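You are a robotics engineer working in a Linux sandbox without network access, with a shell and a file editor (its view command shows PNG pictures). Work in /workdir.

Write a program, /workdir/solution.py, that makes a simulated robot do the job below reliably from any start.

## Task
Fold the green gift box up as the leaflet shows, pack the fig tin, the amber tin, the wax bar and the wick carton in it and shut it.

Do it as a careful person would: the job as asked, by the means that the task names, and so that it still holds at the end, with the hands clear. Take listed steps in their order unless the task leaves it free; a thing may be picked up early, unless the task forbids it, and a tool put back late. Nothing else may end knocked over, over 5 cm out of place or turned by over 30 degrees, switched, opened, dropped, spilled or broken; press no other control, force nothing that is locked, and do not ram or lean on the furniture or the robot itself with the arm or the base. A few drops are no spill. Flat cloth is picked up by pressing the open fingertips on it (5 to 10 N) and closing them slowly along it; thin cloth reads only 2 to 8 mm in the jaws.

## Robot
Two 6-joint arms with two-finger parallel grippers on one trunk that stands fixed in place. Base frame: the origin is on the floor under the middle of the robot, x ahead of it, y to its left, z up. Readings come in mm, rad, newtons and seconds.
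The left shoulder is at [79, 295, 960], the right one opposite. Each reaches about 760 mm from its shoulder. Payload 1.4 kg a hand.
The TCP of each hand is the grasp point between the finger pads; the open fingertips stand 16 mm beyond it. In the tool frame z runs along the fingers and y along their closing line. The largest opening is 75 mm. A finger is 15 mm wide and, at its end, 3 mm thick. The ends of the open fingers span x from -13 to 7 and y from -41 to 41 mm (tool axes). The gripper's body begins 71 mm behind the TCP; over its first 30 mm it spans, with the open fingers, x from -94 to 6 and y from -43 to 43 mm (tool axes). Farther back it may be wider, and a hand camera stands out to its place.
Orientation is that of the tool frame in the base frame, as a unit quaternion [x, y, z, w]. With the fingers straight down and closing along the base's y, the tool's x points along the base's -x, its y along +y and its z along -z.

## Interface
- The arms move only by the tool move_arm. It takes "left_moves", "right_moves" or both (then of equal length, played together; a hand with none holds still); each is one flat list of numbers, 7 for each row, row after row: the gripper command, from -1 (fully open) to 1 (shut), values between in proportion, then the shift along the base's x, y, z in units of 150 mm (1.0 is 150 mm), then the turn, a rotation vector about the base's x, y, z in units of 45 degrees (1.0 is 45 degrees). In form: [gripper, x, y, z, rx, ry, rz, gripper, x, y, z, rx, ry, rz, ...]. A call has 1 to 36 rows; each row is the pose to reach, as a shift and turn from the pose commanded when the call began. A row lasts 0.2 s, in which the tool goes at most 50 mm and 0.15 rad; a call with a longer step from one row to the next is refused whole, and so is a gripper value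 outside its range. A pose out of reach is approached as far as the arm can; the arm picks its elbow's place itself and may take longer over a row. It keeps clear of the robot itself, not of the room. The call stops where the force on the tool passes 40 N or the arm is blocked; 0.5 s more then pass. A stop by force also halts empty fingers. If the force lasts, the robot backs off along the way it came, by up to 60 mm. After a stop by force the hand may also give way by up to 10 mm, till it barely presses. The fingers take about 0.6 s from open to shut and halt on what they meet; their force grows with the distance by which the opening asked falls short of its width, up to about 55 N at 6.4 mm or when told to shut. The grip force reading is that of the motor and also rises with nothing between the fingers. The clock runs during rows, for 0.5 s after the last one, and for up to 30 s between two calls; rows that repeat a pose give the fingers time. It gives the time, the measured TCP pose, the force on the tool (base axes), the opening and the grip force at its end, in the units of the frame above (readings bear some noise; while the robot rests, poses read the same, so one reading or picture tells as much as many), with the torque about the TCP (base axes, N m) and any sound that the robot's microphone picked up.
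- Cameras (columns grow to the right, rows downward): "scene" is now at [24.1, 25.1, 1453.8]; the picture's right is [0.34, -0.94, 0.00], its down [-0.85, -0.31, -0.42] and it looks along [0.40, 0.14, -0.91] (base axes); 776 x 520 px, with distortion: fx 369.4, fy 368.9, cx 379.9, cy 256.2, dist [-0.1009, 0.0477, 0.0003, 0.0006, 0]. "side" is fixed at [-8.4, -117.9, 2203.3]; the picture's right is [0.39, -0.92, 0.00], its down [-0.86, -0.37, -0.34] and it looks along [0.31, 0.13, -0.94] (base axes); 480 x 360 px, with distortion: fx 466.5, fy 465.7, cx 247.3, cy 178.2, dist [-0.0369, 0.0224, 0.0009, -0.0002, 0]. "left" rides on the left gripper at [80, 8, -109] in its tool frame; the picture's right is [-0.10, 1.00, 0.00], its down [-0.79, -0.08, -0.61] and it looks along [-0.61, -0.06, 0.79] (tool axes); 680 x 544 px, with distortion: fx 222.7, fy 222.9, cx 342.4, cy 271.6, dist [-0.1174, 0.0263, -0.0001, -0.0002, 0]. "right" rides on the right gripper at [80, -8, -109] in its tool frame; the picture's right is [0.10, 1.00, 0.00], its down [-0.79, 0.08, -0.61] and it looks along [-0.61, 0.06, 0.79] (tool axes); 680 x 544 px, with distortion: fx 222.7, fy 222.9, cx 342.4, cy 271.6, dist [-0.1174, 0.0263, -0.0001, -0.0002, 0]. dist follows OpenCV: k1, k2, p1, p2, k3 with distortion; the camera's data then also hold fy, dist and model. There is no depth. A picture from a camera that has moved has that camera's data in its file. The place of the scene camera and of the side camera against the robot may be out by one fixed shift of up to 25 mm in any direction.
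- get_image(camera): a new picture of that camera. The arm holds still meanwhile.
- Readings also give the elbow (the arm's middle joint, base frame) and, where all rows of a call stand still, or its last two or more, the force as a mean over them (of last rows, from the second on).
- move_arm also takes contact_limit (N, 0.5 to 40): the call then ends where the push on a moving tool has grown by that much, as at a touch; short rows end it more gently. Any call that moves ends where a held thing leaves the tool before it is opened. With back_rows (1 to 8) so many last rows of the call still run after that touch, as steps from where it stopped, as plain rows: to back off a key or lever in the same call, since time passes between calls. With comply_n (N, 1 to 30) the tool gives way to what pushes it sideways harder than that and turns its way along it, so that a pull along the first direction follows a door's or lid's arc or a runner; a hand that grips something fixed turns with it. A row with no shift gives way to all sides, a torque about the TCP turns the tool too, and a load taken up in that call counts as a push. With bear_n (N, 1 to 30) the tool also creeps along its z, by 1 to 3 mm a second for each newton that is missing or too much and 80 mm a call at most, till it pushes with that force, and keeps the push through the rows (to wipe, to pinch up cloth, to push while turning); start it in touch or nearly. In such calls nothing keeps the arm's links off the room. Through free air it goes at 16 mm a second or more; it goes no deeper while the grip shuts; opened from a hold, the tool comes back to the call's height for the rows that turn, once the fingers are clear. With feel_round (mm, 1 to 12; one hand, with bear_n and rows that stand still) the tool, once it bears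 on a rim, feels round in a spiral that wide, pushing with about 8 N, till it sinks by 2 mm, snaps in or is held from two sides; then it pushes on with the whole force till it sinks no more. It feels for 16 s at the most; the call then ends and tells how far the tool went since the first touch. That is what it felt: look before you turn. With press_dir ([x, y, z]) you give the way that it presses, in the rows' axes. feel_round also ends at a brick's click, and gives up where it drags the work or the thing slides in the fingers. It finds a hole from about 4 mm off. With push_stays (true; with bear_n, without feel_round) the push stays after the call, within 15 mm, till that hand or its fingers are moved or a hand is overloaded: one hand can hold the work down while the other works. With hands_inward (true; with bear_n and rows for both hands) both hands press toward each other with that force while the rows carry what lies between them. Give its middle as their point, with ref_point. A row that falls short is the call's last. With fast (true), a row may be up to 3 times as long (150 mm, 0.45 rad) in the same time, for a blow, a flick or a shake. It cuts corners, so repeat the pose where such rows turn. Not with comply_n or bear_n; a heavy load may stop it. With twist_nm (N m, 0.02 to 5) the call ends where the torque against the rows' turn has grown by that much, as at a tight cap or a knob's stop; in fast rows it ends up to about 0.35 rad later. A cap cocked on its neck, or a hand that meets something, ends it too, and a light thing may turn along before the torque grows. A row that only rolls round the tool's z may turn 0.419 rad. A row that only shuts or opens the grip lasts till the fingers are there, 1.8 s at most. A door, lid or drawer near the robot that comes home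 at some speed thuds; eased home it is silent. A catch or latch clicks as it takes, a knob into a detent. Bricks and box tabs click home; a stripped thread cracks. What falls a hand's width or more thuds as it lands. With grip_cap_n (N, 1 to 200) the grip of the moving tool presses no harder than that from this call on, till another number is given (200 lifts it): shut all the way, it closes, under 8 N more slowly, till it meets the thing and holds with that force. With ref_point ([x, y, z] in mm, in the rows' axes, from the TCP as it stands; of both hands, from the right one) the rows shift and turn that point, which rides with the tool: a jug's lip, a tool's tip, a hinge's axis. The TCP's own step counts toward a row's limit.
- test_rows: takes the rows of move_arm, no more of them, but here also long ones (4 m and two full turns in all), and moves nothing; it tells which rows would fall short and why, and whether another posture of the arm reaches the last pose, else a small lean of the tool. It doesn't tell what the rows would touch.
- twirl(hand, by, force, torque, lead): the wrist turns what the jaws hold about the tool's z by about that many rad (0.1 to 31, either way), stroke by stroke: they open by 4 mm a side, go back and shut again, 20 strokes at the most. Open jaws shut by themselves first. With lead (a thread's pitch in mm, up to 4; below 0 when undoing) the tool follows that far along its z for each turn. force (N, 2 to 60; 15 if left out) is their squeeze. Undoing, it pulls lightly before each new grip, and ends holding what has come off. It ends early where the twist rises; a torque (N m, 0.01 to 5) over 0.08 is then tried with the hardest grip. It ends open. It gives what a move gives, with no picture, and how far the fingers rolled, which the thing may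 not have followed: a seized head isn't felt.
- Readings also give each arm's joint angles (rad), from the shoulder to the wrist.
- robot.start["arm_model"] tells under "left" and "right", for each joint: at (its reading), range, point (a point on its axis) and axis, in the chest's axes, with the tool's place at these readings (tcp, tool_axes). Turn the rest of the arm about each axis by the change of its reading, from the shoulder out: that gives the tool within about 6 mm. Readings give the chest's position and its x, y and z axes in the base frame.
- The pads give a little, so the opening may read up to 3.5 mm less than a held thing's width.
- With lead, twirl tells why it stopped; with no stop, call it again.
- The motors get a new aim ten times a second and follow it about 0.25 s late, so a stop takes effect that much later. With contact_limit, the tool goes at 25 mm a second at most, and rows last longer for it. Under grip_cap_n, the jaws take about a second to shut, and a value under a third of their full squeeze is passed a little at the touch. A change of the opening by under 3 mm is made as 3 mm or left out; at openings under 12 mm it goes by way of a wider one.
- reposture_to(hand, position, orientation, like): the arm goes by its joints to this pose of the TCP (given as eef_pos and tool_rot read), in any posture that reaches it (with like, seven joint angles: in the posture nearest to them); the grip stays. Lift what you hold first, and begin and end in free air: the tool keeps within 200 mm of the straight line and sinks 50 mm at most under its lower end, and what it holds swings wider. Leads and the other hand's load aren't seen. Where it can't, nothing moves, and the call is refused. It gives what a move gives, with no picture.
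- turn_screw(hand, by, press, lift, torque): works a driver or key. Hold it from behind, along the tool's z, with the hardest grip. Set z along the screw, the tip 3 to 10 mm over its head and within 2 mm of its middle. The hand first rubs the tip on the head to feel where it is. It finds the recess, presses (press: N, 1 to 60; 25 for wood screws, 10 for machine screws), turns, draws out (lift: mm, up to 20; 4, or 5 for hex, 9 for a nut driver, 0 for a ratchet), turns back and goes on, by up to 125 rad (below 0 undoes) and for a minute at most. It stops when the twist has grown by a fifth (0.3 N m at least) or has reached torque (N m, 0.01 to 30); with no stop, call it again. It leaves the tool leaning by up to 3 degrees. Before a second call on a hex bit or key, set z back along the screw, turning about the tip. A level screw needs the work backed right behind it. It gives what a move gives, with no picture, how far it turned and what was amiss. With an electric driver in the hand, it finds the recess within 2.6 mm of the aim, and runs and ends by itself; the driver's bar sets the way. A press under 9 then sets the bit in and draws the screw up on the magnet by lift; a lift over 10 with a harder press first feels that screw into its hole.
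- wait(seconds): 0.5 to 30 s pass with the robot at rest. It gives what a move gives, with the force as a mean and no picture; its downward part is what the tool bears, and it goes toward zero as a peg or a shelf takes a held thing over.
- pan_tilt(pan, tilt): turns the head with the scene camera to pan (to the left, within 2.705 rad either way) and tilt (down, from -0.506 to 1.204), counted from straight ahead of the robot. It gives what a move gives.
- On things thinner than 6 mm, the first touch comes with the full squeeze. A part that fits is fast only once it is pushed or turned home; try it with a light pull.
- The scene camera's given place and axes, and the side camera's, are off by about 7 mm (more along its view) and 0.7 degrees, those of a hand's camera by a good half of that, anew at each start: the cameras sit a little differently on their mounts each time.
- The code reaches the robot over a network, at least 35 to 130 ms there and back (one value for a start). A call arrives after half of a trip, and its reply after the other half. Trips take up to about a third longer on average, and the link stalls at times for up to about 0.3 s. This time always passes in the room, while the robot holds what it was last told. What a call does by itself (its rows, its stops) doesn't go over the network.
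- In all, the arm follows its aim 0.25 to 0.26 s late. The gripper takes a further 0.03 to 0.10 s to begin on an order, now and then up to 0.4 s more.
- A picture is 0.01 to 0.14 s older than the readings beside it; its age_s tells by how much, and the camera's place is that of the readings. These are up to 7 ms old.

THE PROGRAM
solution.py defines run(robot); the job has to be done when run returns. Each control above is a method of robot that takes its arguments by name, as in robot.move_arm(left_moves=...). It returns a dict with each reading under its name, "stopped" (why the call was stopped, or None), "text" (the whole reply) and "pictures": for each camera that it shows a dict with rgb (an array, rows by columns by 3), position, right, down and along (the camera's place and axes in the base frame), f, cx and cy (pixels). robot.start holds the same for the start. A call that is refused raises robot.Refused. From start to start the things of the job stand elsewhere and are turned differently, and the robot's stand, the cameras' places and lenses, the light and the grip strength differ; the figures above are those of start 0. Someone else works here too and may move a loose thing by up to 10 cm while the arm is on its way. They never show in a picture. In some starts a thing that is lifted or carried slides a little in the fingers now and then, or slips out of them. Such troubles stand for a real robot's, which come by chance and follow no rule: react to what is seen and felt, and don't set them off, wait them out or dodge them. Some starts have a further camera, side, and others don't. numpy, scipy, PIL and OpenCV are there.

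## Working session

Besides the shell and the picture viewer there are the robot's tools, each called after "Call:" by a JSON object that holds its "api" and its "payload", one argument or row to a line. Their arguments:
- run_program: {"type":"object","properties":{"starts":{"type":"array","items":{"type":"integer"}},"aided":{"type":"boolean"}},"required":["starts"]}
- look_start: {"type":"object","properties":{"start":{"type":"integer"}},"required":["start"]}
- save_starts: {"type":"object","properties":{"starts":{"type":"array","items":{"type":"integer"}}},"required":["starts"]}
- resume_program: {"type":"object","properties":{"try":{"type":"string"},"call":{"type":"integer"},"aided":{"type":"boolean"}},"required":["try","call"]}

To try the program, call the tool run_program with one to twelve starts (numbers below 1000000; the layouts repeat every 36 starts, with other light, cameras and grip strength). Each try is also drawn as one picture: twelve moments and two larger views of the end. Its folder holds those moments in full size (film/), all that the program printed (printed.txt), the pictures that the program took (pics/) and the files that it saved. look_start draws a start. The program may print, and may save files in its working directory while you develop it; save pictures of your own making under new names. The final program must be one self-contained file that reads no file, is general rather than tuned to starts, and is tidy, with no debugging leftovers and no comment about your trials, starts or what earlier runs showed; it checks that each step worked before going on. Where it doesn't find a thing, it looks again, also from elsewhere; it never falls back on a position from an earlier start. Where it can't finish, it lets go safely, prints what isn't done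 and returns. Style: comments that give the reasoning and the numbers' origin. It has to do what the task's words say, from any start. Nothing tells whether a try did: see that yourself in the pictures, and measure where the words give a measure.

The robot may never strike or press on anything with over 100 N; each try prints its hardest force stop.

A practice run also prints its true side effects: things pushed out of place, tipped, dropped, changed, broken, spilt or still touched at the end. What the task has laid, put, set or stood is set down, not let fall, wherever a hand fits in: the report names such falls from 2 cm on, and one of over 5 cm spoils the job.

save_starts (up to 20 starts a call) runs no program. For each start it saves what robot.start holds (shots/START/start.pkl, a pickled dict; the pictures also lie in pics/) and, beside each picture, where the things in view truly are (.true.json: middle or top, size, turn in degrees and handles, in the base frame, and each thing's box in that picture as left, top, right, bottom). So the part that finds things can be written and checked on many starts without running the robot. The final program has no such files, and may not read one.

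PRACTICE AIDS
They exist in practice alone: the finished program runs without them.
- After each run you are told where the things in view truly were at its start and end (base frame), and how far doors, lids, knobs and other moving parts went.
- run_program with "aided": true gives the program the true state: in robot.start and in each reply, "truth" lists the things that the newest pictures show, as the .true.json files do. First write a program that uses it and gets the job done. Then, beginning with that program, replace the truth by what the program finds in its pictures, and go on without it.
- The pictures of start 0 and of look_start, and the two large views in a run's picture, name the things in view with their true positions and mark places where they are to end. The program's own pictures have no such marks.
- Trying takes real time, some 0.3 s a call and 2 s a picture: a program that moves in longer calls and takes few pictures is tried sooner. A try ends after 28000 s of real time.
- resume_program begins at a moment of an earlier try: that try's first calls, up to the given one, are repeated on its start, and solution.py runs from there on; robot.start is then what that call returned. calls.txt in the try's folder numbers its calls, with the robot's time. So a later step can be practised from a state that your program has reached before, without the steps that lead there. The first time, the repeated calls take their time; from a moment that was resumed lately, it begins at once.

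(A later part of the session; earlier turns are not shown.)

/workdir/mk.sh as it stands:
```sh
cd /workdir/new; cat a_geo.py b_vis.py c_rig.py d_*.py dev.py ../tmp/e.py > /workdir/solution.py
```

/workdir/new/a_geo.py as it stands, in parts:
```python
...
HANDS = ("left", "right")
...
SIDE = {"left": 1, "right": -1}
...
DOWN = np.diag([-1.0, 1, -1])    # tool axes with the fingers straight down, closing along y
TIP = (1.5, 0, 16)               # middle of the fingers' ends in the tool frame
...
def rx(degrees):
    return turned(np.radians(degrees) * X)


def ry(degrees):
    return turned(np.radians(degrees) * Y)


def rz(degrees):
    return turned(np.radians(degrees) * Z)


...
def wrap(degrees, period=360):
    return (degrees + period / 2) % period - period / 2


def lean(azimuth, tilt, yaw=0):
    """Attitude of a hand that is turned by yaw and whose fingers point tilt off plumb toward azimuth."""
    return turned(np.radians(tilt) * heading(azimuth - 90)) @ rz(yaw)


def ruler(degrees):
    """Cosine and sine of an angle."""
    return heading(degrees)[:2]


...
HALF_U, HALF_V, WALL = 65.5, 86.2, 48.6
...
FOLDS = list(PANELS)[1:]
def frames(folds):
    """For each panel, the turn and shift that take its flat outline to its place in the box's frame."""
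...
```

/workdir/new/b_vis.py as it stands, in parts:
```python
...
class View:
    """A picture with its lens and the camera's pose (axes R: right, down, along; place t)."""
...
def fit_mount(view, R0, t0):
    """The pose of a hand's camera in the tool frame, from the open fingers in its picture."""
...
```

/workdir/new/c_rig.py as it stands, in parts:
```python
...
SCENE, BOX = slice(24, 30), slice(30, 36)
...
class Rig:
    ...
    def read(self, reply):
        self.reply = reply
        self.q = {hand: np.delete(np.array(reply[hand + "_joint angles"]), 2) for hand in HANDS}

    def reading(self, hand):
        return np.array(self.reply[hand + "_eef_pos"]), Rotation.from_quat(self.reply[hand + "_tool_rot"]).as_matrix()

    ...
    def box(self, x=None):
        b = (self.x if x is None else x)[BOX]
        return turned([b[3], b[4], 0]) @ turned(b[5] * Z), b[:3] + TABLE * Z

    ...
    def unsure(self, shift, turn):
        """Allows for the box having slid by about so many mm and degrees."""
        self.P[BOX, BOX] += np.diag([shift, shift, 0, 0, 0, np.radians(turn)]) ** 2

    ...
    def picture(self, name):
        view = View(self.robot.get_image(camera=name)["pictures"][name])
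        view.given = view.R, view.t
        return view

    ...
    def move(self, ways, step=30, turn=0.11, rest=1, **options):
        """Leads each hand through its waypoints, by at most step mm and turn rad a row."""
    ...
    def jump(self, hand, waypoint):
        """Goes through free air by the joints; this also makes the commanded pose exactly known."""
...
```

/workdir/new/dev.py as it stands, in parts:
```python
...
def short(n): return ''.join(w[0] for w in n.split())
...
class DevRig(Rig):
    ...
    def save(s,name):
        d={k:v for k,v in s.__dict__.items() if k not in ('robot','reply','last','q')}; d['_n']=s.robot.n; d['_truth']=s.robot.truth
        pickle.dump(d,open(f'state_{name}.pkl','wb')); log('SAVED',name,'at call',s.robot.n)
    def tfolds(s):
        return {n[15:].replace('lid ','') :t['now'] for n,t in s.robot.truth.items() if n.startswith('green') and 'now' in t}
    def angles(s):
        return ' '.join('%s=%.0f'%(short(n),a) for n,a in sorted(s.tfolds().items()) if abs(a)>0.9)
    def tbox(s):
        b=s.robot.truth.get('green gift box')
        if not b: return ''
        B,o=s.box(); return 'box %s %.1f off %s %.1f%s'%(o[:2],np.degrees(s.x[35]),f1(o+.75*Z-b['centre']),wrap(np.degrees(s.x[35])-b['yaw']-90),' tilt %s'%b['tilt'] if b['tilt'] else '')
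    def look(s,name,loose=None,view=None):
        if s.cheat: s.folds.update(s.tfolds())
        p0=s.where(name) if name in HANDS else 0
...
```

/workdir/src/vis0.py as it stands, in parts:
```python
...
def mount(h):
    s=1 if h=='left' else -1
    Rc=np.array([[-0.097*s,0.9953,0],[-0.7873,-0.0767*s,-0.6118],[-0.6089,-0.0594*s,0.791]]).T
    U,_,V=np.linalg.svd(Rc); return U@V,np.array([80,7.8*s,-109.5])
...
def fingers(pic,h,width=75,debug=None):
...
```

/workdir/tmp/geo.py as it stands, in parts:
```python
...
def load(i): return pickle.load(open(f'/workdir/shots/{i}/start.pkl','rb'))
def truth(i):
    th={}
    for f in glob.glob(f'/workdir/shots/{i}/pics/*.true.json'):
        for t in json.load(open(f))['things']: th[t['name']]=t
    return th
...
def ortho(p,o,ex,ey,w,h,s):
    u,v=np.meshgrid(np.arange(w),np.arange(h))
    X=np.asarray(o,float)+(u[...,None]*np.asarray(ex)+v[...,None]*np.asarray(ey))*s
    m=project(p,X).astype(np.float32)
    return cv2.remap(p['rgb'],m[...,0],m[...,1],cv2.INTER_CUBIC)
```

```bash
cd /workdir/new; cat > d_steps.py <<'EOF'
class Hand:
    """One hand of the rig. Its ways are written for the left hand and mirrored for the right."""

    def __init__(self, rig, name):
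        self.rig, self.name = rig, name
        self.M = np.diag([1.0, SIDE[name], 1])

    def at(self, place, attitude, width=None, point=TIP, push=(0, 0, 0)):
        M = self.M
        return self.rig.at(M @ place, M @ attitude @ M, width, M @ point, M @ push)

    def go(self, *way, **options):
        self.rig.move({self.name: way}, **options)

    def where(self, point=TIP):
        return self.M @ self.rig.where(self.name, self.M @ point)

    def attitude(self):
        return self.M @ self.rig.attitude(self.name) @ self.M

    def look(self, loose=None):
        return self.rig.look(self.name, loose)

    def grip(self, width):
        """The next move starts with this order to the fingers."""
        p, R, _, wrench = self.rig.aim[self.name]
        self.rig.aim[self.name] = p, R, width, wrench

    def rise(self, height=75):
        (u, v, z), R = self.where(), self.attitude()
        return [self.at((u, v, z), R), self.at((u, v, max(z, height)), R)]

    def park(self):
        self.go(*self.rise(), self.at((0, 200, 95), rx(-20)))


def down(force):
    return 0, 0, -force


def hold(hand, u, v, attitude=rx(-20), force=14):
    hand.go(*hand.rise(), hand.at((u, v, 75), attitude, 0), hand.at((u, v, 14), attitude))
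    hand.go(hand.at((u, v, 0), attitude), hand.at((u, v, 0), attitude, push=down(force)), step=8)


def pry(hand, edge=135.1, force=24, cap=12, tilt=26):
    def outer(width):
        return 1.5, width / 2, 16

    inner, R = (1.5, -31.5, 16), rx(-2)
    hand.go(hand.at((0, edge + 6, 40), R, 75, outer(75)), hand.at((0, edge + 6, 10), R, 75, outer(75)), step=15)
    hand.look()
    v = edge - 34.6
    hand.go(hand.at((0, v + 1, 0), R), hand.at((0, v + 1, 0), R, push=down(7)),
            *(hand.at((0, v, 0), R, w, push=down(f)) for w, f in ((70, 7), (65, 7), (65, 7), (65, force))), step=8, rest=0)
    hand.grip(0)
    v -= 32.5
    hand.go(*(hand.at((0, v, 0), rx(a), 0, inner, down(force)) for a in (3, tilt)), rest=3, grip_cap_n=cap)
    hand.grip(75)
    hand.go(hand.at((0, v, 0), rx(tilt), 75, inner), hand.at((0, v, 50), rx(10), 75, inner), grip_cap_n=200)


def sweep_side(hand):
    rig, name, R = hand.rig, hand.name + " side", rx(-38)

    def arc(angle, radius, point, normal=0, radial=0):
        return hand.at(HALF_V * Y + rx(angle) @ (0, radius, 0), R, 0, point, rx(angle) @ (0, -radial, normal))

    hand.go(hand.at((0, 150, 25), R, 0), hand.at((0, 146, 7), R), step=15)
    hand.look({name: 8})
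    start = rig.folds[name]
    v = 133 - 24 * np.sin(np.radians(start))
    hand.go(hand.at((0, 142, 1), R), hand.at((0, v, 1), R), hand.at((0, v, 1), R, push=(0, -3, 0)), step=5)
    hand.go(*(arc(a, 49, (1.5, -4.5, 6), 4, 2.5) for a in np.arange(start + 3, 56, 8)), step=8)
    hand.go(*(arc(a, 38, (1.5, -3, 16), 4) for a in (65, 75, 90, 105, 120, 134)), step=10, rest=20)
    hand.go(*(arc(a, 38, TIP) for a in range(125, 44, -20)), step=15)


def sweep_ear(hand, end, peak=155):
    """end is -1 for the front ear and 1 for the back ear."""
    def arc(angle, off=4, force=0):
        tilt = np.interp(angle, (0, 90, 150), (25, 15, 5))
        R = lean(-70, tilt, -120) if end < 0 else lean(-90, tilt)
        c, s = ruler(angle)
        normal = np.array([end * s, c, 0])
        return np.array([end * (62.7 + 42 * c), 89 - 42 * s, 22]) + off * normal, R, 0, TIP, -force * normal

    (u, v, z), R = arc(0, 24)[:2]
    hand.go(*hand.rise(), hand.at((u, v, 80), R, 0), hand.at((u, v, z), R), step=20)
    hand.go(*(hand.at(*arc(a, 4, 2.5)) for a in np.linspace(10, peak, 15)), step=10, rest=5)
    hand.go(*(hand.at(*arc(a, 8)) for a in range(peak, 49, -20)), step=15)
EOF
cat > /workdir/tmp/e.py <<'EOF'
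def begin(r):
    for h in HANDS:
        v=View(r.robot.start['pictures'][h]); p,R=r.reading(h); r.mount[h]=fit_mount(v,R.T@v.R,(v.t-p)@R)[:2]
    b=r.robot.truth['green gift box']; r.x[BOX]=[*b['centre'][:2],0,0,0,np.radians(b['yaw']+90)]
    r.unsure(15,2); r.P[32,32]=9
    for h in HANDS: r.jump(h,r.at((0,SIDE[h]*230,150),np.eye(3)))
    for h in HANDS:
        H=Hand(r,h)
        for p,R in [((0,100,130),lean(0,0)),((-100,80,60),lean(-70,25,-100)),((60,100,70),lean(-90,30,30)),((-20,40,50),lean(90,15))]:
            H.go(H.at(p,R),step=35); r.look(h)
        H.park()
    r.look('scene')
def run(robot):
    r=start(robot); r.quiet=True; r.cheat=True; L,R=Hand(r,'left'),Hand(r,'right')
    begin(r); r.save('begin'); r.quiet=False
    pry(R); R.park(); pry(L); r.unsure(2,1)
    hold(L,0,5); sweep_side(R); R.park(); L.park(); r.unsure(2,1)
    hold(R,0,5); sweep_side(L); L.park(); r.save('sides')
    hold(R,45,35,rx(-12)); sweep_ear(L,-1); L.park(); hold(R,-20,40,rx(-12)); sweep_ear(L,1); L.park(); R.park(); r.unsure(2,1); r.look('scene')
    hold(L,45,35,rx(-12)); sweep_ear(R,-1); R.park(); hold(L,-20,40,rx(-12)); sweep_ear(R,1); R.park(); L.park(); r.unsure(2,1)
    r.look('scene',{n:8 for n in FOLDS if 'side' in n or 'ear' in n}); r.save('ears')
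EOF
cd ..; sh mk.sh
```

```text
(no output)
```

Call:
{"api": "run_program", "payload": {
  "starts": [13],
  "aided": true
}}

```text
start 13: the program ran to its end; ended at 188 s after 79 calls; force stops 0; side effects: none; picture: runs/026_start13/film.png
truly, at the start (base frame, mm): green gift box middle [398.0, -27.0, 741.0], turned -88.0 degrees; fig tin middle [269.0, -210.0, 749.0], turned -6.0 degrees; green gift box inside top [400.0, -27.0, 742.0], turned -88.0 degrees; amber tin middle [400.0, -235.0, 749.0], turned 120.0 degrees; wax bar middle [327.0, 194.0, 749.0], turned -88.0 degrees; wick carton middle [246.0, 240.0, 749.0], turned -96.0 degrees; green gift box right side middle [403.0, -138.0, 741.0], turned to -0.0 degrees (shut 90.0, open 0.0); green gift box right front ear middle [311.0, -141.0, 741.0], turned to -0.0 degrees (shut 90.0, open 0.0); green gift box left side middle [394.0, 83.0, 741.0], turned to -0.0 degrees (shut 90.0, open 0.0); green gift box left front ear middle [302.0, 80.0, 741.0], turned to -0.0 degrees (shut 90.0, open 0.0); green gift box right back ear middle [492.0, -134.0, 741.0], turned to 0.0 degrees (shut 90.0, open 0.0); green gift box front wall middle [308.0, -31.0, 741.0], turned to -0.0 degrees (shut 90.0, open 0.0); green gift box left back ear middle [483.0, 87.0, 741.0], turned to 0.0 degrees (shut 90.0, open 0.0); green gift box wall top middle [281.0, -32.0, 741.0], turned to -0.0 degrees (shut 90.0, open 0.0); green gift box inner wall middle [254.0, -33.0, 741.0], turned to -0.0 degrees (shut 90.0, open 0.0); green gift box back wall middle [488.0, -24.0, 741.0], turned to -0.0 degrees (shut 90.0, open 0.0)
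truly, at the end (base frame, mm): green gift box middle [388.0, -11.0, 741.0], turned -96.0 degrees; fig tin middle [269.0, -210.0, 749.0], turned -6.0 degrees; green gift box inside top [389.0, -12.0, 743.0], turned -96.0 degrees; amber tin middle [400.0, -235.0, 749.0], turned 120.0 degrees; wax bar middle [327.0, 194.0, 749.0], turned -88.0 degrees; wick carton middle [246.0, 240.0, 749.0], turned -96.0 degrees; green gift box left side middle [397.0, 79.0, 765.0], turned to 78.1 degrees (shut 90.0, open 0.0); green gift box right side middle [378.0, -103.0, 765.0], turned to 77.3 degrees (shut 90.0, open 0.0); green gift box left front ear middle [328.0, 58.0, 771.0], turned to 82.5 degrees (shut 90.0, open 0.0); green gift box left back ear middle [458.0, 47.0, 770.0], turned to 87.2 degrees (shut 90.0, open 0.0); green gift box right back ear middle [456.0, -88.0, 770.0], turned to 59.9 degrees (shut 90.0, open 0.0); green gift box right front ear middle [320.0, -68.0, 771.0], turned to 92.8 degrees (shut 90.0, open 0.0); green gift box right lid wing middle [555.0, -129.0, 741.0], turned to 0.0 degrees (shut 90.0, open 0.0); green gift box front wall middle [298.0, -2.0, 741.0], turned to 0.2 degrees (shut 90.0, open 0.0); green gift box wall top middle [271.0, 0.0, 741.0], turned to -0.0 degrees (shut 90.0, open 0.0); green gift box left lid wing middle [575.0, 71.0, 741.0], turned to 0.0 degrees (shut 90.0, open 0.0)
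truly, parts that move: green gift box right side turns from 90 (shut) to 0 (open) degrees: -0 at the start, -0 to 135.1 on the way, 77.3 at the end; green gift box right front ear turns from 90 (shut) to 0 (open) degrees: -0 at the start, -0 to 172 on the way, 92.8 at the end; green gift box left side turns from 90 (shut) to 0 (open) degrees: -0 at the start, -0 to 136.3 on the way, 78.1 at the end; green gift box left front ear turns from 90 (shut) to 0 (open) degrees: -0 at the start, -1.6 to 155.2 on the way, 82.5 at the end; green gift box right back ear turns from 90 (shut) to 0 (open) degrees: 0 at the start, 0 to 114.6 on the way, 59.9 at the end; green gift box front wall turns from 90 (shut) to 0 (open) degrees: -0 at the start, -0 to 0.2 on the way, 0.2 at the end; green gift box left back ear turns from 90 (shut) to 0 (open) degrees: 0 at the start, -1.6 to 165.6 on the way, 87.2 at the end; green gift box wall top turns from 90 (shut) to 0 (open) degrees: -0 at the start, -0 to -0 on the way, -0 at the end
```

```bash
cd /workdir; ./L 0 | grep -v "200 95\]"
```

```text
   look 4 left  254/332 moved [5.1 8.9 -1.2] box [384 -28] 1.5 off [-14.3 -0.9 -0.5] -0.5 
   look 6 left  233/304 moved [-2.7 4.6 -1.4] box [384 -30] 2.4 off [-13.6 -3.1 -0.3] 0.4 
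   look 8 left  189/262 moved [-1.9 -2.0 -0.2] box [385 -29] 2.7 off [-13.5 -1.7 -0.1] 0.7 
   look 10 left  151/355 moved [1.4 -0.4 -0.5] box [384 -28] 2.6 off [-14.3 -1.0 -0.7] 0.6 
   look 13 right  293/365 moved [-9.9 -7.5 -1.7] box [385 -26] 2.9 off [-12.7 0.6 -0.6] 0.9 
   look 15 right  236/312 moved [-2.0 -4.2 -1.5] box [384 -27] 2.6 off [-14.3 0.1 -1.2] 0.6 
   look 17 right  190/264 moved [-0.5 2.1 0.5] box [383 -27] 2.4 off [-14.9 -0.5 -1.3] 0.4 
   look 19 right  149/355 moved [1.4 0.3 -2.0] box [383 -27] 2.5 off [-14.6 0.3 -1.6] 0.5 
   look 21 scene  310/313  box [383 -27] 2.5 off [-14.6 0.4 -1.7] 0.5 
SAVED begin at call 21
22  r [0 -104 11] is [-1 -103 12] F [-0 -0 2] w75.0 g0  
   look 23 right  114/289 moved [-0.1 -0.4 0.6] box [383 -27] 2.5 off [-14.5 0.3 -1.9] 0.5 
24  r [0 -100 0] is [-4 -101 -3] F [1 -1 23] w65.4 g4  
25  r [-0 -96 14] is [-2 -93 9] F [1 1 21] w41.2 g0  rs=13
26  r [0 -99 55] is [-1 -100 52] F [6 4 -2] w75.0 g0  rs=13
28  l [-0 104 11] is [-1 104 10] F [1 -1 2] w75.0 g0  rs=13
   look 29 left  130/305 moved [-0.0 -1.4 0.1] box [383 -26] 2.5 off [-14.6 -1.4 -1.8] 0.5 
30  l [0 100 0] is [-3 103 -4] F [3 2 22] w65.4 g4  rs=13
31  l [-0 96 14] is [0 91 7] F [1 -1 20] w42.4 g0  ls=12 rs=13
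32  l [0 99 55] is [-2 100 53] F [4 -3 -0] w75.0 g0  ls=12 rs=13
33  l [-0 5 14] is [1 5 12] F [1 0 2] w0.0 g39  ls=12 rs=13
34  l [-0 5 0] is [-1 5 -1] F [2 -1 15] w0.0 g39  ls=12 rs=13
35  r [0 -146 7] is [0 -146 5] F [1 0 1] w0.0 g40  ls=12 rs=13
   look 36 right  128/257 moved [2.2 0.1 0.6] box [382 -26] 2.2 off [-15.5 -1.0 -1.7] 0.2 rs=14~1(13)
37  r [-0 -127 1] is [-1 -127 0] F [-0 -4 2] w0.0 g39  ls=12 rs=13
38  r [0 -116 26] is [0 -116 24] F [4 -4 -1] w0.0 g40  ls=12 rs=45
39  r [0 -62 25] is [-1 -62 23] F [-0 -2 3] w0.0 g39  ls=12 rs=135
40  r [0 -113 27] is [-1 -112 26] F [0 0 1] w0.0 g39  ls=12 rs=77
43  r [0 -5 14] is [-2 -4 13] F [-1 -0 2] w0.0 g40  ls=12 rs=77
44  r [0 -5 0] is [-3 -6 -0] F [-1 -2 15] w0.0 g40  ls=12 rs=77
45  l [0 146 7] is [-0 147 6] F [-0 1 2] w0.0 g40  ls=12 rs=77
   look 46 left  142/280 moved [2.4 0.9 -0.3] box [382 -27] 2.7 off [-16.3 -1.7 -1.7] 0.7 ls=12~1(12)
47  l [-0 128 1] is [-1 131 1] F [1 6 1] w0.0 g39  ls=12 rs=77
48  l [0 112 29] is [-1 115 28] F [3 4 -2] w0.0 g39  ls=50 rs=77
49  l [-0 62 25] is [-3 64 24] F [-3 4 3] w0.0 g39  lbe=-2 lfe=-2 ls=136 rs=77
50  l [-0 113 27] is [-0 115 25] F [-1 0 3] w0.0 g40  lbe=-1 lfe=-1 ls=78 rs=77
SAVED sides at call 51
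52  r [45 -35 14] is [44 -36 15] F [1 0 1] w0.0 g40  lbe=-1 lfe=-1 ls=78 rs=77
53  r [45 -35 0] is [43 -36 -1] F [3 0 15] w0.0 g39  lbe=-1 lfe=-1 ls=78 rs=77
54  l [-105 113 22] is [-107 115 22] F [0 -0 3] w0.0 g39  lbe=-1 lfe=-1 ls=78 rs=77
55  l [-26 68 22] is [-25 75 20] F [-3 2 1] w0.0 g39  lbe=-1 lfe=155 ls=71 rs=77
56  l [-93 59 22] is [-95 60 20] F [2 -3 -2] w0.0 g40  lbe=-1 lfe=83 ls=71 rs=77
58  r [-20 -40 14] is [-22 -39 14] F [1 -0 1] w0.0 g40  lbe=-1 lfe=83 ls=71 rs=77
59  r [-20 -40 0] is [-23 -41 0] F [-1 0 14] w0.0 g40  lbe=-1 lfe=83 ls=71 rs=77
60  l [105 113 22] is [105 112 22] F [-2 1 2] w0.0 g40  lbe=-1 lfe=83 ls=71 rs=77
61  l [26 68 22] is [19 78 17] F [2 -2 -1] w0.0 g39  lbe=166 lfe=83 ls=72 rs=77
62  l [93 59 22] is [94 59 23] F [-4 1 1] w0.0 g40  lbe=88 lfe=83 ls=72 rs=77
   look 65 scene  315/334  box [383 -25] 2.0 off [-14.8 -0.4 -1.6] 0.0 
66  l [45 35 14] is [45 32 18] F [-3 2 2] w0.0 g40  lbe=88 lfe=82 ls=79 rs=77
67  l [45 35 0] is [44 33 -2] F [2 -2 15] w0.0 g39  lbe=87 lfe=82 ls=78 rs=77
68  r [-105 -113 22] is [-107 -113 21] F [-1 -0 2] w0.0 g39  lbe=87 lfe=82 ls=78 rs=77
69  r [-26 -68 22] is [-21 -71 23] F [-2 -0 1] w0.0 g39  lbe=87 lfe=82 ls=78 rfe=172 rs=53
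70  r [-93 -59 22] is [-94 -59 21] F [2 3 -1] w0.0 g40  lbe=87 lfe=82 ls=78 rfe=93 rs=61
72  l [-20 40 14] is [-22 41 14] F [1 0 3] w0.0 g39  lbe=87 lfe=82 ls=78 rfe=93 rs=61
73  l [-20 40 0] is [-22 42 -1] F [1 1 16] w0.0 g39  lbe=87 lfe=82 ls=78 rfe=93 rs=61
74  r [105 -113 22] is [104 -112 23] F [-1 0 2] w0.0 g39  lbe=87 lfe=82 ls=78 rfe=93 rs=61
75  r [26 -68 22] is [47 -75 20] F [8 2 -1] w0.0 g39  lbe=87 lfe=82 ls=78 rbe=115 rfe=93 rs=77
76  r [93 -59 22] is [94 -61 24] F [-6 -0 0] w0.0 g40  lbe=87 lfe=82 ls=78 rbe=60 rfe=93 rs=77
   look 79 scene  330/373  box [377 -19] -5.3 off [-11.5 -7.7 -1.7] 0.7 ls=78~1(78) lfe=82~1(82) lbe=89~2(87) rs=80~1(77) rfe=94~2(93) rbe=58~3(60)
SAVED ears at call 79
```

```bash
cd /workdir; python - <<'EOF'
s=open('new/dev.py').read()
s=s.replace('''    def angles(s):
        return ' '.join('%s=%.0f'%(short(n),a) for n,a in sorted(s.tfolds().items()) if abs(a)>0.9)
''','''    def angles(s):
        now={short(n):a for n,a in s.tfolds().items()}; old=s.__dict__.setdefault('told',{}); b=s.robot.truth.get('green gift box')
        out=['%s=%.0f'%(n,a) for n,a in sorted(now.items()) if abs(a-old.get(n,0))>1.4]; old.update({n:a for n,a in now.items() if abs(a-old.get(n,0))>1.4})
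        if b:
            c=np.r_[b['centre'],wrap(b['yaw']+90),b['tilt']]
            if np.abs(c-old.get('box',0)).max()>1.1: out.append('BOX'+str(c)); old['box']=c
        return ' '.join(out)
''')
open('new/dev.py','w').write(s)
EOF
python - <<'EOF'
import cv2,glob,numpy as np
fs=sorted(glob.glob('/workdir/runs/026_start13/film/*.png')); print(fs[-4:],cv2.imread(fs[0]).shape)
cv2.imwrite('/workdir/tmp/a.png',np.vstack([np.hstack([cv2.imread(f) for f in fs[i:i+2]]) for i in (8,10)]))
EOF
grep -n "^6[6-9]\|^7[0-6]" runs/026_start13/calls.txt | cut -c1-60
```

```text
['/workdir/runs/026_start13/film/08_127s.png', '/workdir/runs/026_start13/film/09_144s.png', '/workdir/runs/026_start13/film/10_167s.png', '/workdir/runs/026_start13/film/11_188s.png'] (400, 640, 3)
66:66 147.2 s move_arm
67:67 148.8 s move_arm
68:68 154.6 s move_arm
69:69 159.5 s move_arm
70:70 162.1 s move_arm
71:71 167.4 s move_arm
72:72 170.4 s move_arm
73:73 171.9 s move_arm
74:74 175.3 s move_arm
75:75 180.2 s move_arm
76:76 182.6 s move_arm
```

View /workdir/tmp/a.png

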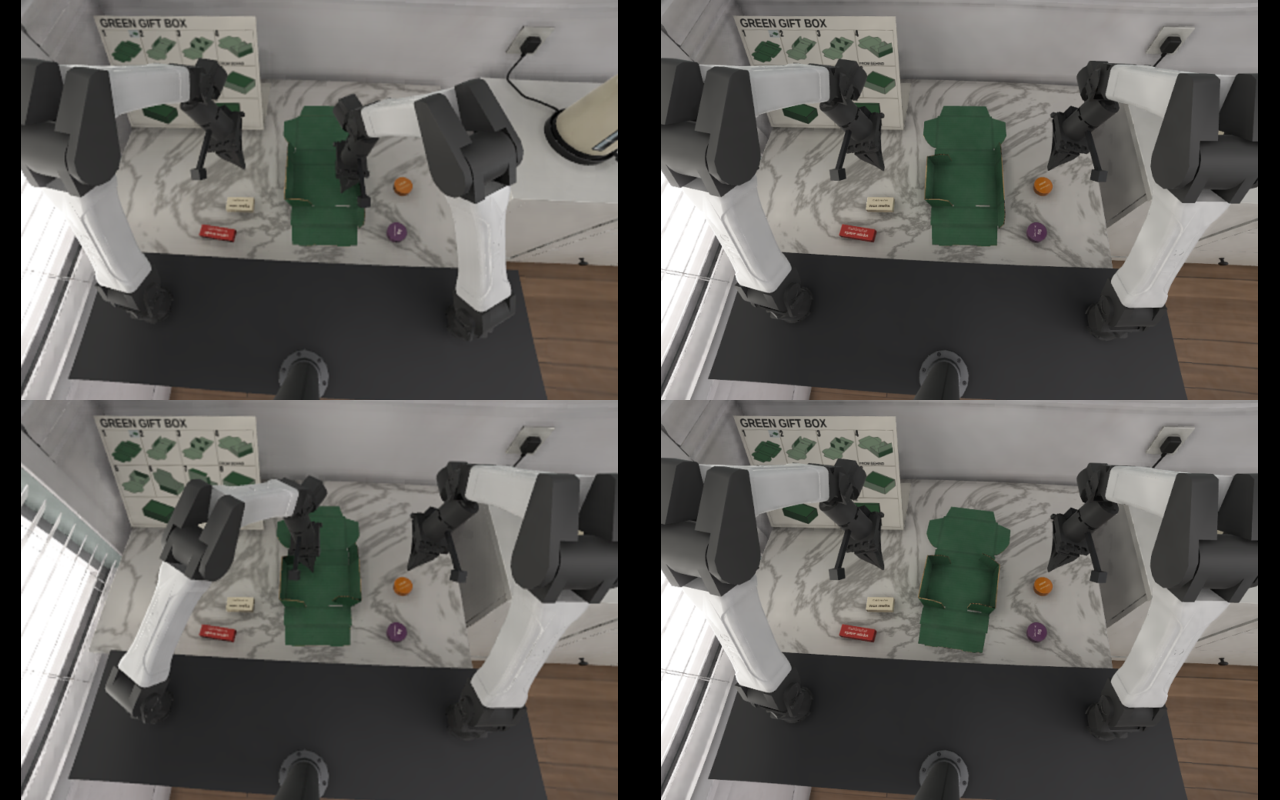

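```bash
cd /workdir; cat >> new/d_steps.py <<'EOF'


def on(name, u, v, off=0, **folds):
    """The place of a point of the flat blank, off mm outside its panel, and the panel's inward normal."""
    R, t = frames({k.replace("_", " "): a for k, a in folds.items()})[name]
    return R @ (u, v, -off) + t, R[:, 2]


def pinch_side(hand, u=5, depth=28):
    rig, name = hand.rig, hand.name + " side"
    angle = rig.folds[name]
    R = rx(angle - 90)
    top = HALF_V * Y + u * X + rx(angle) @ (0, WALL, 0)
    hand.go(*hand.rise(), hand.at(top + R @ (0, 0, 30), R, 40))
    hand.go(hand.at(top + R @ (0, 0, -depth), R), step=15)
    hand.grip(0)
    hand.go(hand.at(top + R @ (0, 0, -depth), R), rest=3)


def carry(hand, x, y, yaw, lift=0, pitch=0):
    """Waypoint that puts the pinched box at a place in the base frame."""
    rig = hand.rig
    B, origin = rig.box()
    p, R = rig.aim[hand.name][:2]
    M = rz(yaw) @ ry(pitch) @ B.T
    return np.array([x, y, origin[2] + lift]) + M @ (p - origin), M @ R, None, np.zeros(6)
EOF
cat > tmp/e.py <<'EOF'
def shifted(w,d=(0,0,0),F=(0,0,0)): return w[0]+d,w[1],w[2],np.r_[F,0,0,0]
def run(robot):
    r=start(robot,('026','ears')); r.cheat=True; L,R=Hand(r,'left'),Hand(r,'right')
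    r.folds.update(r.tfolds())
    pinch_side(R); R.look()
    B,o=r.box(); up=carry(R,*o[:2],np.degrees(r.x[35]),30); there=carry(R,440,0,0,30); dn=carry(R,440,0,0,0)
    R.go(up,note='lift'); R.go(there,dn,note='carried'); r.x[BOX][[0,1,5]]=440,0,0; r.unsure(4,2)
    R.look(); r.save('pinched')
    base=r.aim['right']
    T=lambda t:lean(0,t,-90); A=lambda w:(1.5,w/2,16)
    L.go(L.at((-150,120,100),T(20),0),L.at((-185,20,40),T(48)),L.at((-185,20,10),T(48)))
    R.go(shifted(base,(0,0,32)),note='lift')
    L.go(L.at((-150,20,8),T(48)),step=10); r.picture('left')
    r.move({'right':[shifted(base),shifted(base,F=down(8))],'left':[L.at((-148,20,20),T(48))]},step=10)
    def arc(a,phi,t,w=0,off=2.5):
        p,n=on('inner wall',-150,20,off,front_wall=a,wall_top=phi/2,inner_wall=phi/2)
        if w is None: w=(p[0]+HALF_U+1)/np.cos(np.radians(t))
        return L.at(p,T(t),w,A(w),2.5*n)
    L.go(*[arc(a,0,48) for a in range(20,61,10)],step=15)
    L.go(*[arc(a,0,45,w) for a,w in ((70,20),(80,40),(90,55))],step=15,pt=A(55)); r.picture('left'); r.save('wall')
    L.go(*[arc(90,p,42,55) for p in (15,30,45)],step=10,pt=A(55))
    L.go(*[arc(90,p,42,w) for p,w in ((60,55),(75,52),(90,None))],step=10,pt=A(50)); r.picture('left'); r.picture('scene')
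    L.go(*[arc(90,p,t,None) for p,t in ((105,40),(120,36),(135,30))],step=10,pt=A(34))
    L.go(*[arc(90,p,t,None) for p,t in ((150,18),(165,5))],step=10,pt=A(15))
    L.grip(0); L.go(L.at((-62.5,20,18),T(0),0),rest=4,grip_cap_n=25); r.picture('left')
    L.grip(40); L.go(L.at((-62.5,20,18),T(0)),rest=3,grip_cap_n=200); L.go(*L.rise(90)); r.picture('left'); L.park(); r.picture('scene'); r.save('front')
EOF
sh mk.sh
```

```text
(no output)
```

Call:
{"api": "resume_program", "payload": {
  "try": "026_start13",
  "call": 79,
  "aided": true
}}

```text
start 13: the program crashed; ended at 201 s after 8 calls; force stops 0; side effects: gift right side is still touched; picture: runs/027_start13/film.png
truly, at the start (base frame, mm): green gift box middle [398.0, -27.0, 741.0], turned -88.0 degrees; fig tin middle [269.0, -210.0, 749.0], turned -6.0 degrees; green gift box inside top [400.0, -27.0, 742.0], turned -88.0 degrees; amber tin middle [400.0, -235.0, 749.0], turned 120.0 degrees; wax bar middle [327.0, 194.0, 749.0], turned -88.0 degrees; wick carton middle [246.0, 240.0, 749.0], turned -96.0 degrees; green gift box right side middle [403.0, -138.0, 741.0], turned to -0.0 degrees (shut 90.0, open 0.0); green gift box right front ear middle [311.0, -141.0, 741.0], turned to -0.0 degrees (shut 90.0, open 0.0); green gift box left side middle [394.0, 83.0, 741.0], turned to -0.0 degrees (shut 90.0, open 0.0); green gift box left front ear middle [302.0, 80.0, 741.0], turned to -0.0 degrees (shut 90.0, open 0.0); green gift box right back ear middle [492.0, -134.0, 741.0], turned to 0.0 degrees (shut 90.0, open 0.0); green gift box front wall middle [308.0, -31.0, 741.0], turned to -0.0 degrees (shut 90.0, open 0.0); green gift box left back ear middle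 [483.0, 87.0, 741.0], turned to 0.0 degrees (shut 90.0, open 0.0); green gift box wall top middle [281.0, -32.0, 741.0], turned to -0.0 degrees (shut 90.0, open 0.0); green gift box inner wall middle [254.0, -33.0, 741.0], turned to -0.0 degrees (shut 90.0, open 0.0); green gift box back wall middle [488.0, -24.0, 741.0], turned to -0.0 degrees (shut 90.0, open 0.0)
truly, at the end (base frame, mm): green gift box middle [451.0, -5.0, 741.0], turned -90.0 degrees; fig tin middle [269.0, -210.0, 749.0], turned -6.0 degrees; green gift box inside top [453.0, -5.0, 743.0], turned -90.0 degrees; amber tin middle [400.0, -235.0, 749.0], turned 120.0 degrees; wax bar middle [327.0, 194.0, 749.0], turned -88.0 degrees; wick carton middle [246.0, 240.0, 749.0], turned -96.0 degrees; green gift box right side middle [451.0, -96.0, 765.0], turned to 77.5 degrees (shut 90.0, open 0.0); green gift box right back ear middle [527.0, -74.0, 770.0], turned to 59.8 degrees (shut 90.0, open 0.0); green gift box right front ear middle [389.0, -67.0, 771.0], turned to 92.8 degrees (shut 90.0, open 0.0); green gift box inner wall middle [307.0, -4.0, 741.0], turned to -0.0 degrees (shut 90.0, open 0.0); green gift box wall top middle [334.0, -4.0, 741.0], turned to -0.0 degrees (shut 90.0, open 0.0); green gift box front wall middle [361.0, -4.0, 741.0], turned to 0.3 degrees (shut 90.0, open 0.0); green gift box left front ear middle [385.0, 59.0, 771.0], turned to 82.4 degrees (shut 90.0, open 0.0); green gift box back wall middle [541.0, -5.0, 741.0], turned to -0.2 degrees (shut 90.0, open 0.0); green gift box left back ear middle [516.0, 60.0, 771.0], turned to 87.2 degrees (shut 90.0, open 0.0); green gift box right lid wing middle [629.0, -106.0, 741.0], turned to 0.1 degrees (shut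 90.0, open 0.0)
truly, parts that move: green gift box right side turns from 90 (shut) to 0 (open) degrees: -0 at the start, -0 to 135.1 on the way, 77.5 at the end; green gift box right front ear turns from 90 (shut) to 0 (open) degrees: -0 at the start, -0 to 172 on the way, 92.8 at the end; green gift box left side turns from 90 (shut) to 0 (open) degrees: -0 at the start, -0 to 136.3 on the way, 78 at the end; green gift box left front ear turns from 90 (shut) to 0 (open) degrees: -0 at the start, -1.6 to 155.2 on the way, 82.4 at the end; green gift box right back ear turns from 90 (shut) to 0 (open) degrees: 0 at the start, 0 to 114.6 on the way, 59.8 at the end; green gift box front wall turns from 90 (shut) to 0 (open) degrees: -0 at the start, -0 to 0.3 on the way, 0.3 at the end; green gift box left back ear turns from 90 (shut) to 0 (open) degrees: 0 at the start, -1.6 to 165.6 on the way, 87.2 at the end; green gift box wall top turns from 90 (shut) to 0 (open) degrees: -0 at the start, -0 to -0 on the way, -0 at the end
Traceback (most recent call last):
  File "solution.py", line 819, in run
    L.go(L.at((-150,120,100),T(20),0),L.at((-185,20,40),T(48)),L.at((-185,20,10),T(48)))
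    ~~~~^^^^^^^^^^^^^^^^^^^^^^^^^^^^^^^^^^^^^^^^^^^^^^^^^^^^^^^^^^^^^^^^^^^^^^^^^^^^^^^^
  File "solution.py", line 635, in go
    self.rig.move({self.name: way}, **options)
    ~~~~~~~~~~~~~^^^^^^^^^^^^^^^^^^^^^^^^^^^^^
  File "solution.py", line 798, in move
    try: Rig.move(s,ways,**kw)
         ~~~~~~~~^^^^^^^^^^^^^
  File "solution.py", line 612, in move
    raise Blocked(self.reply["stopped"] or f"the {short[0]} arm falls short")
<run_path>.Blocked: the left arm falls short
```

```bash
cd /workdir; ./L 0 260
```

```text
80  r [5 -103 77] is [8 -101 78] F [1 -0 0] w39.5 g0  lbe=87 lfe=82 ls=78 rbe=60 rfe=93 rs=77 BOX[388 -11 741 -6 0]
81  r [5 -91 20] is [4 -89 19] F [0 0 2] w39.5 g0  
82  r [5 -91 20] is [4 -87 19] F [1 -0 2] w1.5 g59  BOX[387 -16 741 -6 0]
   look 83 right  144/318 moved [3.5 -2.6 -0.3] box [374 -17] -5.2 off [-12.6 -0.5 -1.7] 0.8 
84 lift r [8 -93 50] is [5 -92 46] F [0 -0 -2] w1.5 g58  rs=70 BOX[384 -19 757 -6 7]
85 carried r [81 -70 20] is [79 -73 18] F [-8 -2 1] w1.5 g59  rs=78 BOX[451 -5 741 0 0]
   look 86 right  159/318 moved [0.7 6.3 0.1] box [439 -6] -0.1 off [-11.6 -0.9 -1.7] -0.1 
SAVED pinched at call 86
87  l [-185 20 10] is [-178 48 56] F [0 2 2] w0.0 g39 ["left SHORT: row 20 (row 20: the arm would meet the robot's body; short by 9.0 mm and 0.035 rad)"] 
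```

```bash
cd /workdir; cat > tmp/lay.py <<'EOF'
import sys; sys.path.insert(0,'/workdir/tmp')
from geo import *
ims=[]
for i in [int(a) for a in sys.argv[1:]]:
    s=load(i); p=s['pictures']['side' if 'side' in s['pictures'] else 'scene']
    im=ortho(p,(950,650,740),(0,-1,0),(-1,0,0),433,300,3)[...,::-1]
    im=np.clip(im*min(2.2,170/np.percentile(im,75)),0,255).astype(np.uint8).copy()
    for x in range(100,1000,100):
        for y in range(-600,700,100): cv2.circle(im,(int((650-y)/3),int((950-x)/3)),2 if y==0 or x==400 else 1,(0,0,255),-1)
    cv2.putText(im,str(i),(4,18),0,0.6,(0,255,255),2); ims.append(im)
cv2.imwrite('/workdir/tmp/a.png',np.vstack([np.hstack(ims[i:i+3]) for i in range(0,len(ims),3)]))
EOF
python tmp/lay.py 0 1 2 3 5 8 13 17 21 26 30 34; python - <<'EOF'
import sys; sys.path.insert(0,'/workdir/tmp')
from geo import *
for i in range(36):
    t=truth(i); print(i,*[('%s %d,%d'%(n[:3],*t[n]['centre'][:2]) if n in t else n[:3]+' ?') for n in ('green gift box','fig tin','amber tin','wax bar','wick carton')],'yaw',(t['green gift box']['yaw']+270)%360-180,end=' | ' if i%2==0 else '\n')
EOF
```

```text
0 gre 463,64 fig 475,-266 amb 344,-116 wax 602,284 wic 424,386 yaw -49.0 | 1 gre 501,145 fig 377,-121 amb 640,-79 wax 594,451 wic 465,368 yaw -177.0
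2 gre 454,-44 fig 352,-303 amb 723,-170 wax 444,307 wic 388,174 yaw 19.0 | 3 gre 465,-108 fig 721,-292 amb 493,-373 wax 359,144 wic 522,118 yaw -3.0
4 gre 315,-25 fig 580,-297 amb 396,-219 wax 302,232 wic 486,304 yaw 23.0 | 5 gre 393,10 fig 394,-256 amb 289,-238 wax 336,375 wic 324,214 yaw 3.0
6 gre 452,56 fig 293,-136 amb 443,-251 wax 427,352 wic 290,281 yaw -6.0 | 7 gre 319,57 fig 292,-195 amb 441,-216 wax 503,298 wic 368,387 yaw 6.0
8 gre 397,-114 fig 461,-307 amb 269,-334 wax 468,130 wic 256,108 yaw -11.0 | 9 gre 320,-16 fig 387,-310 amb 301,-214 wax 429,226 wic 262,250 yaw 11.0
10 gre 457,58 fig 488,-224 amb 647,-113 wax 417,336 wic 320,345 yaw 10.0 | 11 gre 379,68 fig 268,-127 amb 564,-144 wax 339,470 wic 288,317 yaw -12.0
12 gre 306,8 fig 417,-335 amb 316,-292 wax 323,257 wic 495,284 yaw 10.0 | 13 gre 398,-27 fig 269,-210 amb 400,-235 wax 327,194 wic 246,240 yaw 2.0
14 gre 351,-99 fig 404,-367 amb 526,-246 wax 364,99 wic 289,230 yaw 20.0 | 15 gre 342,50 fig 387,-170 amb 469,-124 wax 257,253 wic 392,313 yaw 2.0
16 gre 298,3 fig 248,-263 amb 372,-179 wax 213,371 wic 202,237 yaw 16.0 | 17 gre 415,56 fig 305,-122 amb 384,-151 wax 336,365 wic 479,294 yaw -22.0
18 gre 386,77 fig 326,-159 amb 435,-139 wax 374,298 wic 276,238 yaw -2.0 | 19 gre 364,39 fig 302,-190 amb 475,-192 wax 311,248 wic 507,198 yaw -17.0
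20 gre 323,45 fig 428,-287 amb 287,-215 wax 255,285 wic 428,251 yaw -16.0 | 21 gre 395,60 fig 237,-218 amb 343,-295 wax 300,270 wic 402,315 yaw -13.0
22 gre 306,27 fig 315,-177 amb 424,-188 wax 254,294 wic 406,246 yaw -8.0 | 23 gre 373,77 fig 315,-168 amb 454,-184 wax 316,431 wic 377,311 yaw -19.0
24 gre 437,-11 fig 429,-307 amb 445,-209 wax 291,159 wic 415,211 yaw -2.0 | 25 gre 491,-64 fig 358,-251 amb 526,-277 wax 401,185 wic 515,263 yaw -29.0
26 gre 360,-46 fig 319,-230 amb 403,-301 wax 455,212 wic 325,269 yaw -13.0 | 27 gre 432,71 fig 271,-104 amb 440,-132 wax 433,386 wic 530,305 yaw -13.0
28 gre 339,-6 fig 263,-211 amb 446,-319 wax 510,175 wic 431,287 yaw 3.0 | 29 gre 399,-72 fig 516,-299 amb 415,-347 wax 370,173 wic 436,281 yaw -17.0
30 gre 367,93 fig 348,-173 amb 411,-255 wax 328,340 wic 509,308 yaw -14.0 | 31 gre 276,95 fig 503,-169 amb 329,-137 wax 335,291 wic 389,442 yaw -5.0
32 gre 343,89 fig 240,-102 amb 400,-124 wax 311,317 wic 405,367 yaw -17.0 | 33 gre 365,79 fig 279,-136 amb 416,-173 wax 393,361 wic 209,342 yaw -12.0
34 gre 458,-110 fig 257,-336 amb 258,-132 wax 351,177 wic 291,57 yaw -76.0 | 35 gre 454,89 fig 407,-217 amb 541,-212 wax 539,276 wic 439,425 yaw -30.0
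```

View /workdir/tmp/a.png

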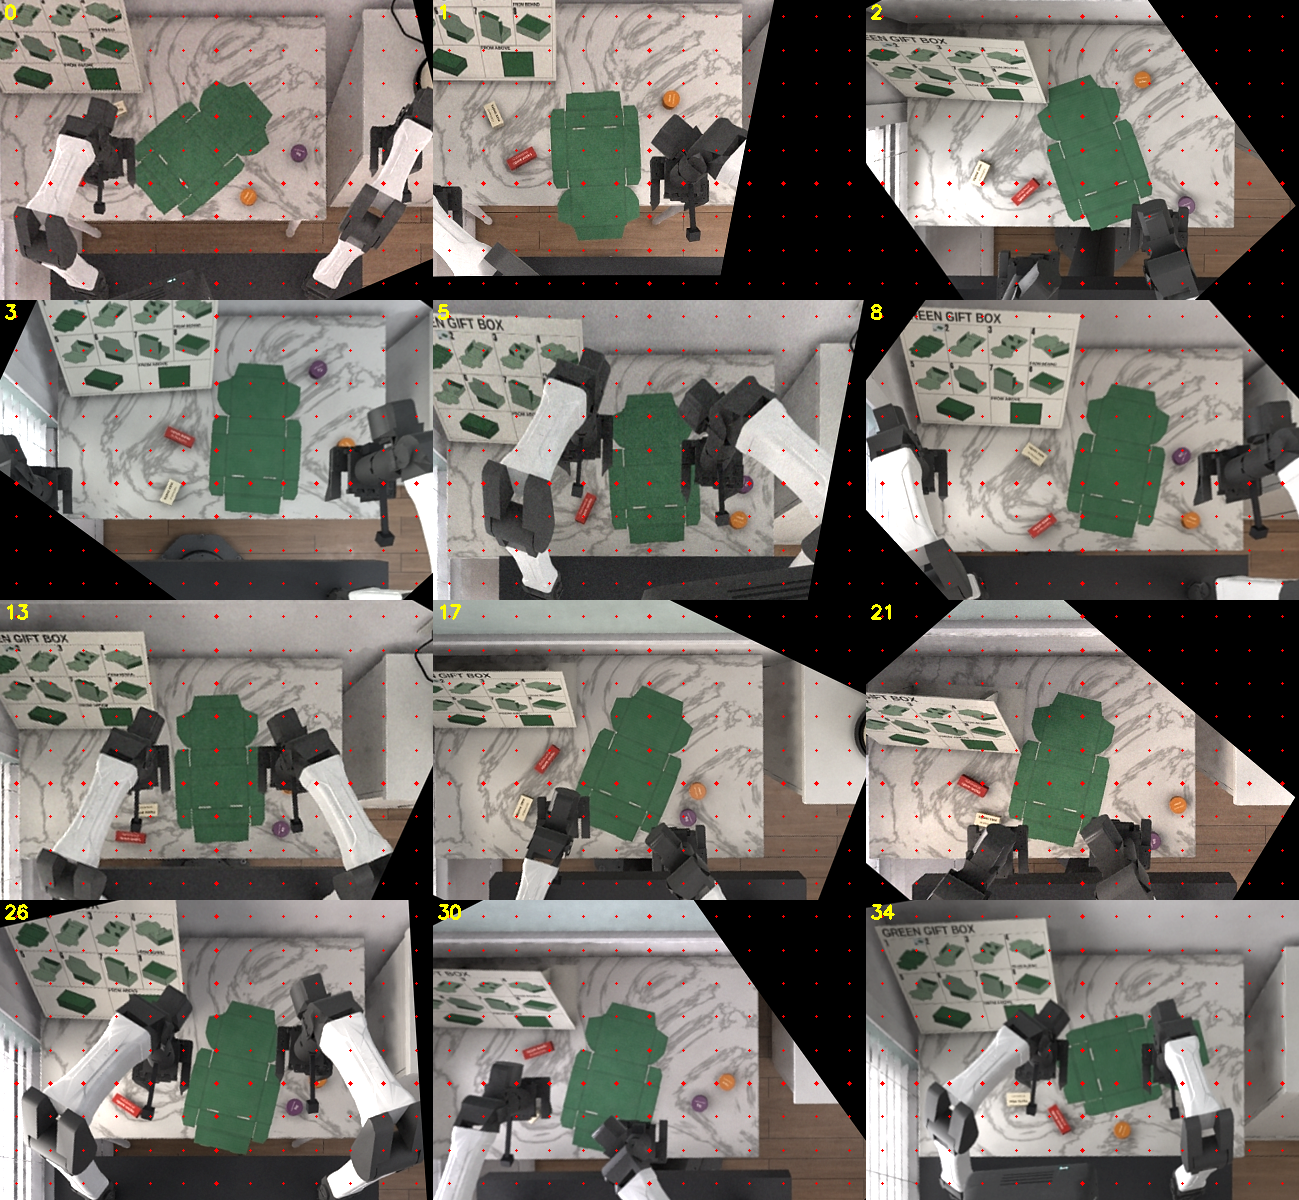

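```bash
cd /workdir; cat >> new/d_steps.py <<'EOF'


def shifted(waypoint, by=(0, 0, 0), push=(0, 0, 0)):
    return waypoint[0] + by, waypoint[1], waypoint[2], np.r_[push, 0, 0, 0]


def over(rig, x, y, z, yaw, width=None, tilt=20):
    """A waypoint in the base frame for taking a thing: yaw is the way in which the hand leans."""
    R = lean(yaw, tilt, yaw) @ DOWN
    return np.array([x, y, rig.box()[1][2] + z]) - R @ TIP, R, width, np.zeros(6)
EOF
cat > tmp/e.py <<'EOF'
def tpark(r,h,name,x,y):
    t=r.robot.truth[name]; H=Hand(r,h); c=np.array(t['centre'][:2])-[13,0]; w=t['size'][1]
    nat=np.degrees(np.arctan2(c[1]-SIDE[h]*300,c[0]-60)); yaw=nat if 'tin' in name else nat+wrap(t['yaw']-nat,180)
    H.go(over(r,*c,60,yaw,min(75,w+24))); H.go(over(r,*c,7,yaw),step=15); H.grip(0); H.go(over(r,*c,7,yaw),rest=5,grip_cap_n=8,note='grip')
    H.go(over(r,*c,40,yaw),over(r,x,y,40,0)); H.go(over(r,x,y,6,0),step=10); H.grip(w+20); H.go(over(r,x,y,6,0),over(r,x,y,6,0),over(r,x,y,70,0),grip_cap_n=200)
def run(robot):
    r=start(robot,('026','ears')); r.cheat=True; L,R=Hand(r,'left'),Hand(r,'right'); r.quiet=True
    r.folds.update(r.tfolds())
    tpark(r,'left','wick carton',280,450); tpark(r,'left','wax bar',300,370); tpark(r,'right','fig tin',230,-300); tpark(r,'right','amber tin',300,-310)
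    L.park(); R.park(); r.save('parked'); r.quiet=False
    pinch_side(R); R.look()
    B,o=r.box(); up=carry(R,*o[:2],np.degrees(r.x[35]),30); there=carry(R,390,20,-45,30); dn=carry(R,390,20,-45,0)
    R.go(up,there,dn,note='carried'); r.x[BOX][[0,1,5]]=390,20,np.radians(-45); r.unsure(4,2)
    R.look(); r.save('pinched')
    base=r.aim['right']; p0=R.where(); R0=R.attitude(); piv=HALF_V*Y
    T=lambda t:lean(0,t,-90); A=lambda w:(1.5,w/2,16)
    L.go(L.at((-150,120,100),T(20),0),L.at((-185,20,40),T(48)),L.at((-185,20,10),T(48)))
    R.go(R.at(piv+rx(-10)@(p0-piv)+25*Z,rx(-10)@R0),note='lift')
    L.go(L.at((-150,20,8),T(48)),step=10); r.picture('left')
    r.move({'right':[shifted(base),shifted(base,push=down(8))],'left':[L.at((-148,20,20),T(48))]},step=10)
    def arc(a,phi,t,w=0,off=2.5):
        p,n=on('inner wall',-150,20,off,front_wall=a,wall_top=phi/2,inner_wall=phi/2)
        if w is None: w=(p[0]+HALF_U+1)/np.cos(np.radians(t))
        return L.at(p,T(t),w,A(w),2.5*n)
    L.go(*[arc(a,0,48) for a in range(20,61,10)],step=15)
    L.go(*[arc(a,0,45,w) for a,w in ((70,20),(80,40),(90,55))],step=15,pt=A(55)); r.picture('left'); r.save('wall')
    L.go(*[arc(90,p,42,55) for p in (15,30,45)],step=10,pt=A(55))
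    L.go(*[arc(90,p,42,w) for p,w in ((60,55),(75,52),(90,None))],step=10,pt=A(50)); r.picture('left'); r.picture('scene')
    L.go(*[arc(90,p,t,None) for p,t in ((105,40),(120,36),(135,30))],step=10,pt=A(34))
    L.go(*[arc(90,p,t,None) for p,t in ((150,18),(165,5))],step=10,pt=A(15))
    L.grip(0); L.go(L.at((-62.5,20,18),T(0),0),rest=4,grip_cap_n=25); r.picture('left')
    L.grip(40); L.go(L.at((-62.5,20,18),T(0)),rest=3,grip_cap_n=200); L.go(*L.rise(90)); r.picture('left'); r.save('front'); r.picture('scene')
EOF
sh mk.sh
```

```text
(no output)
```

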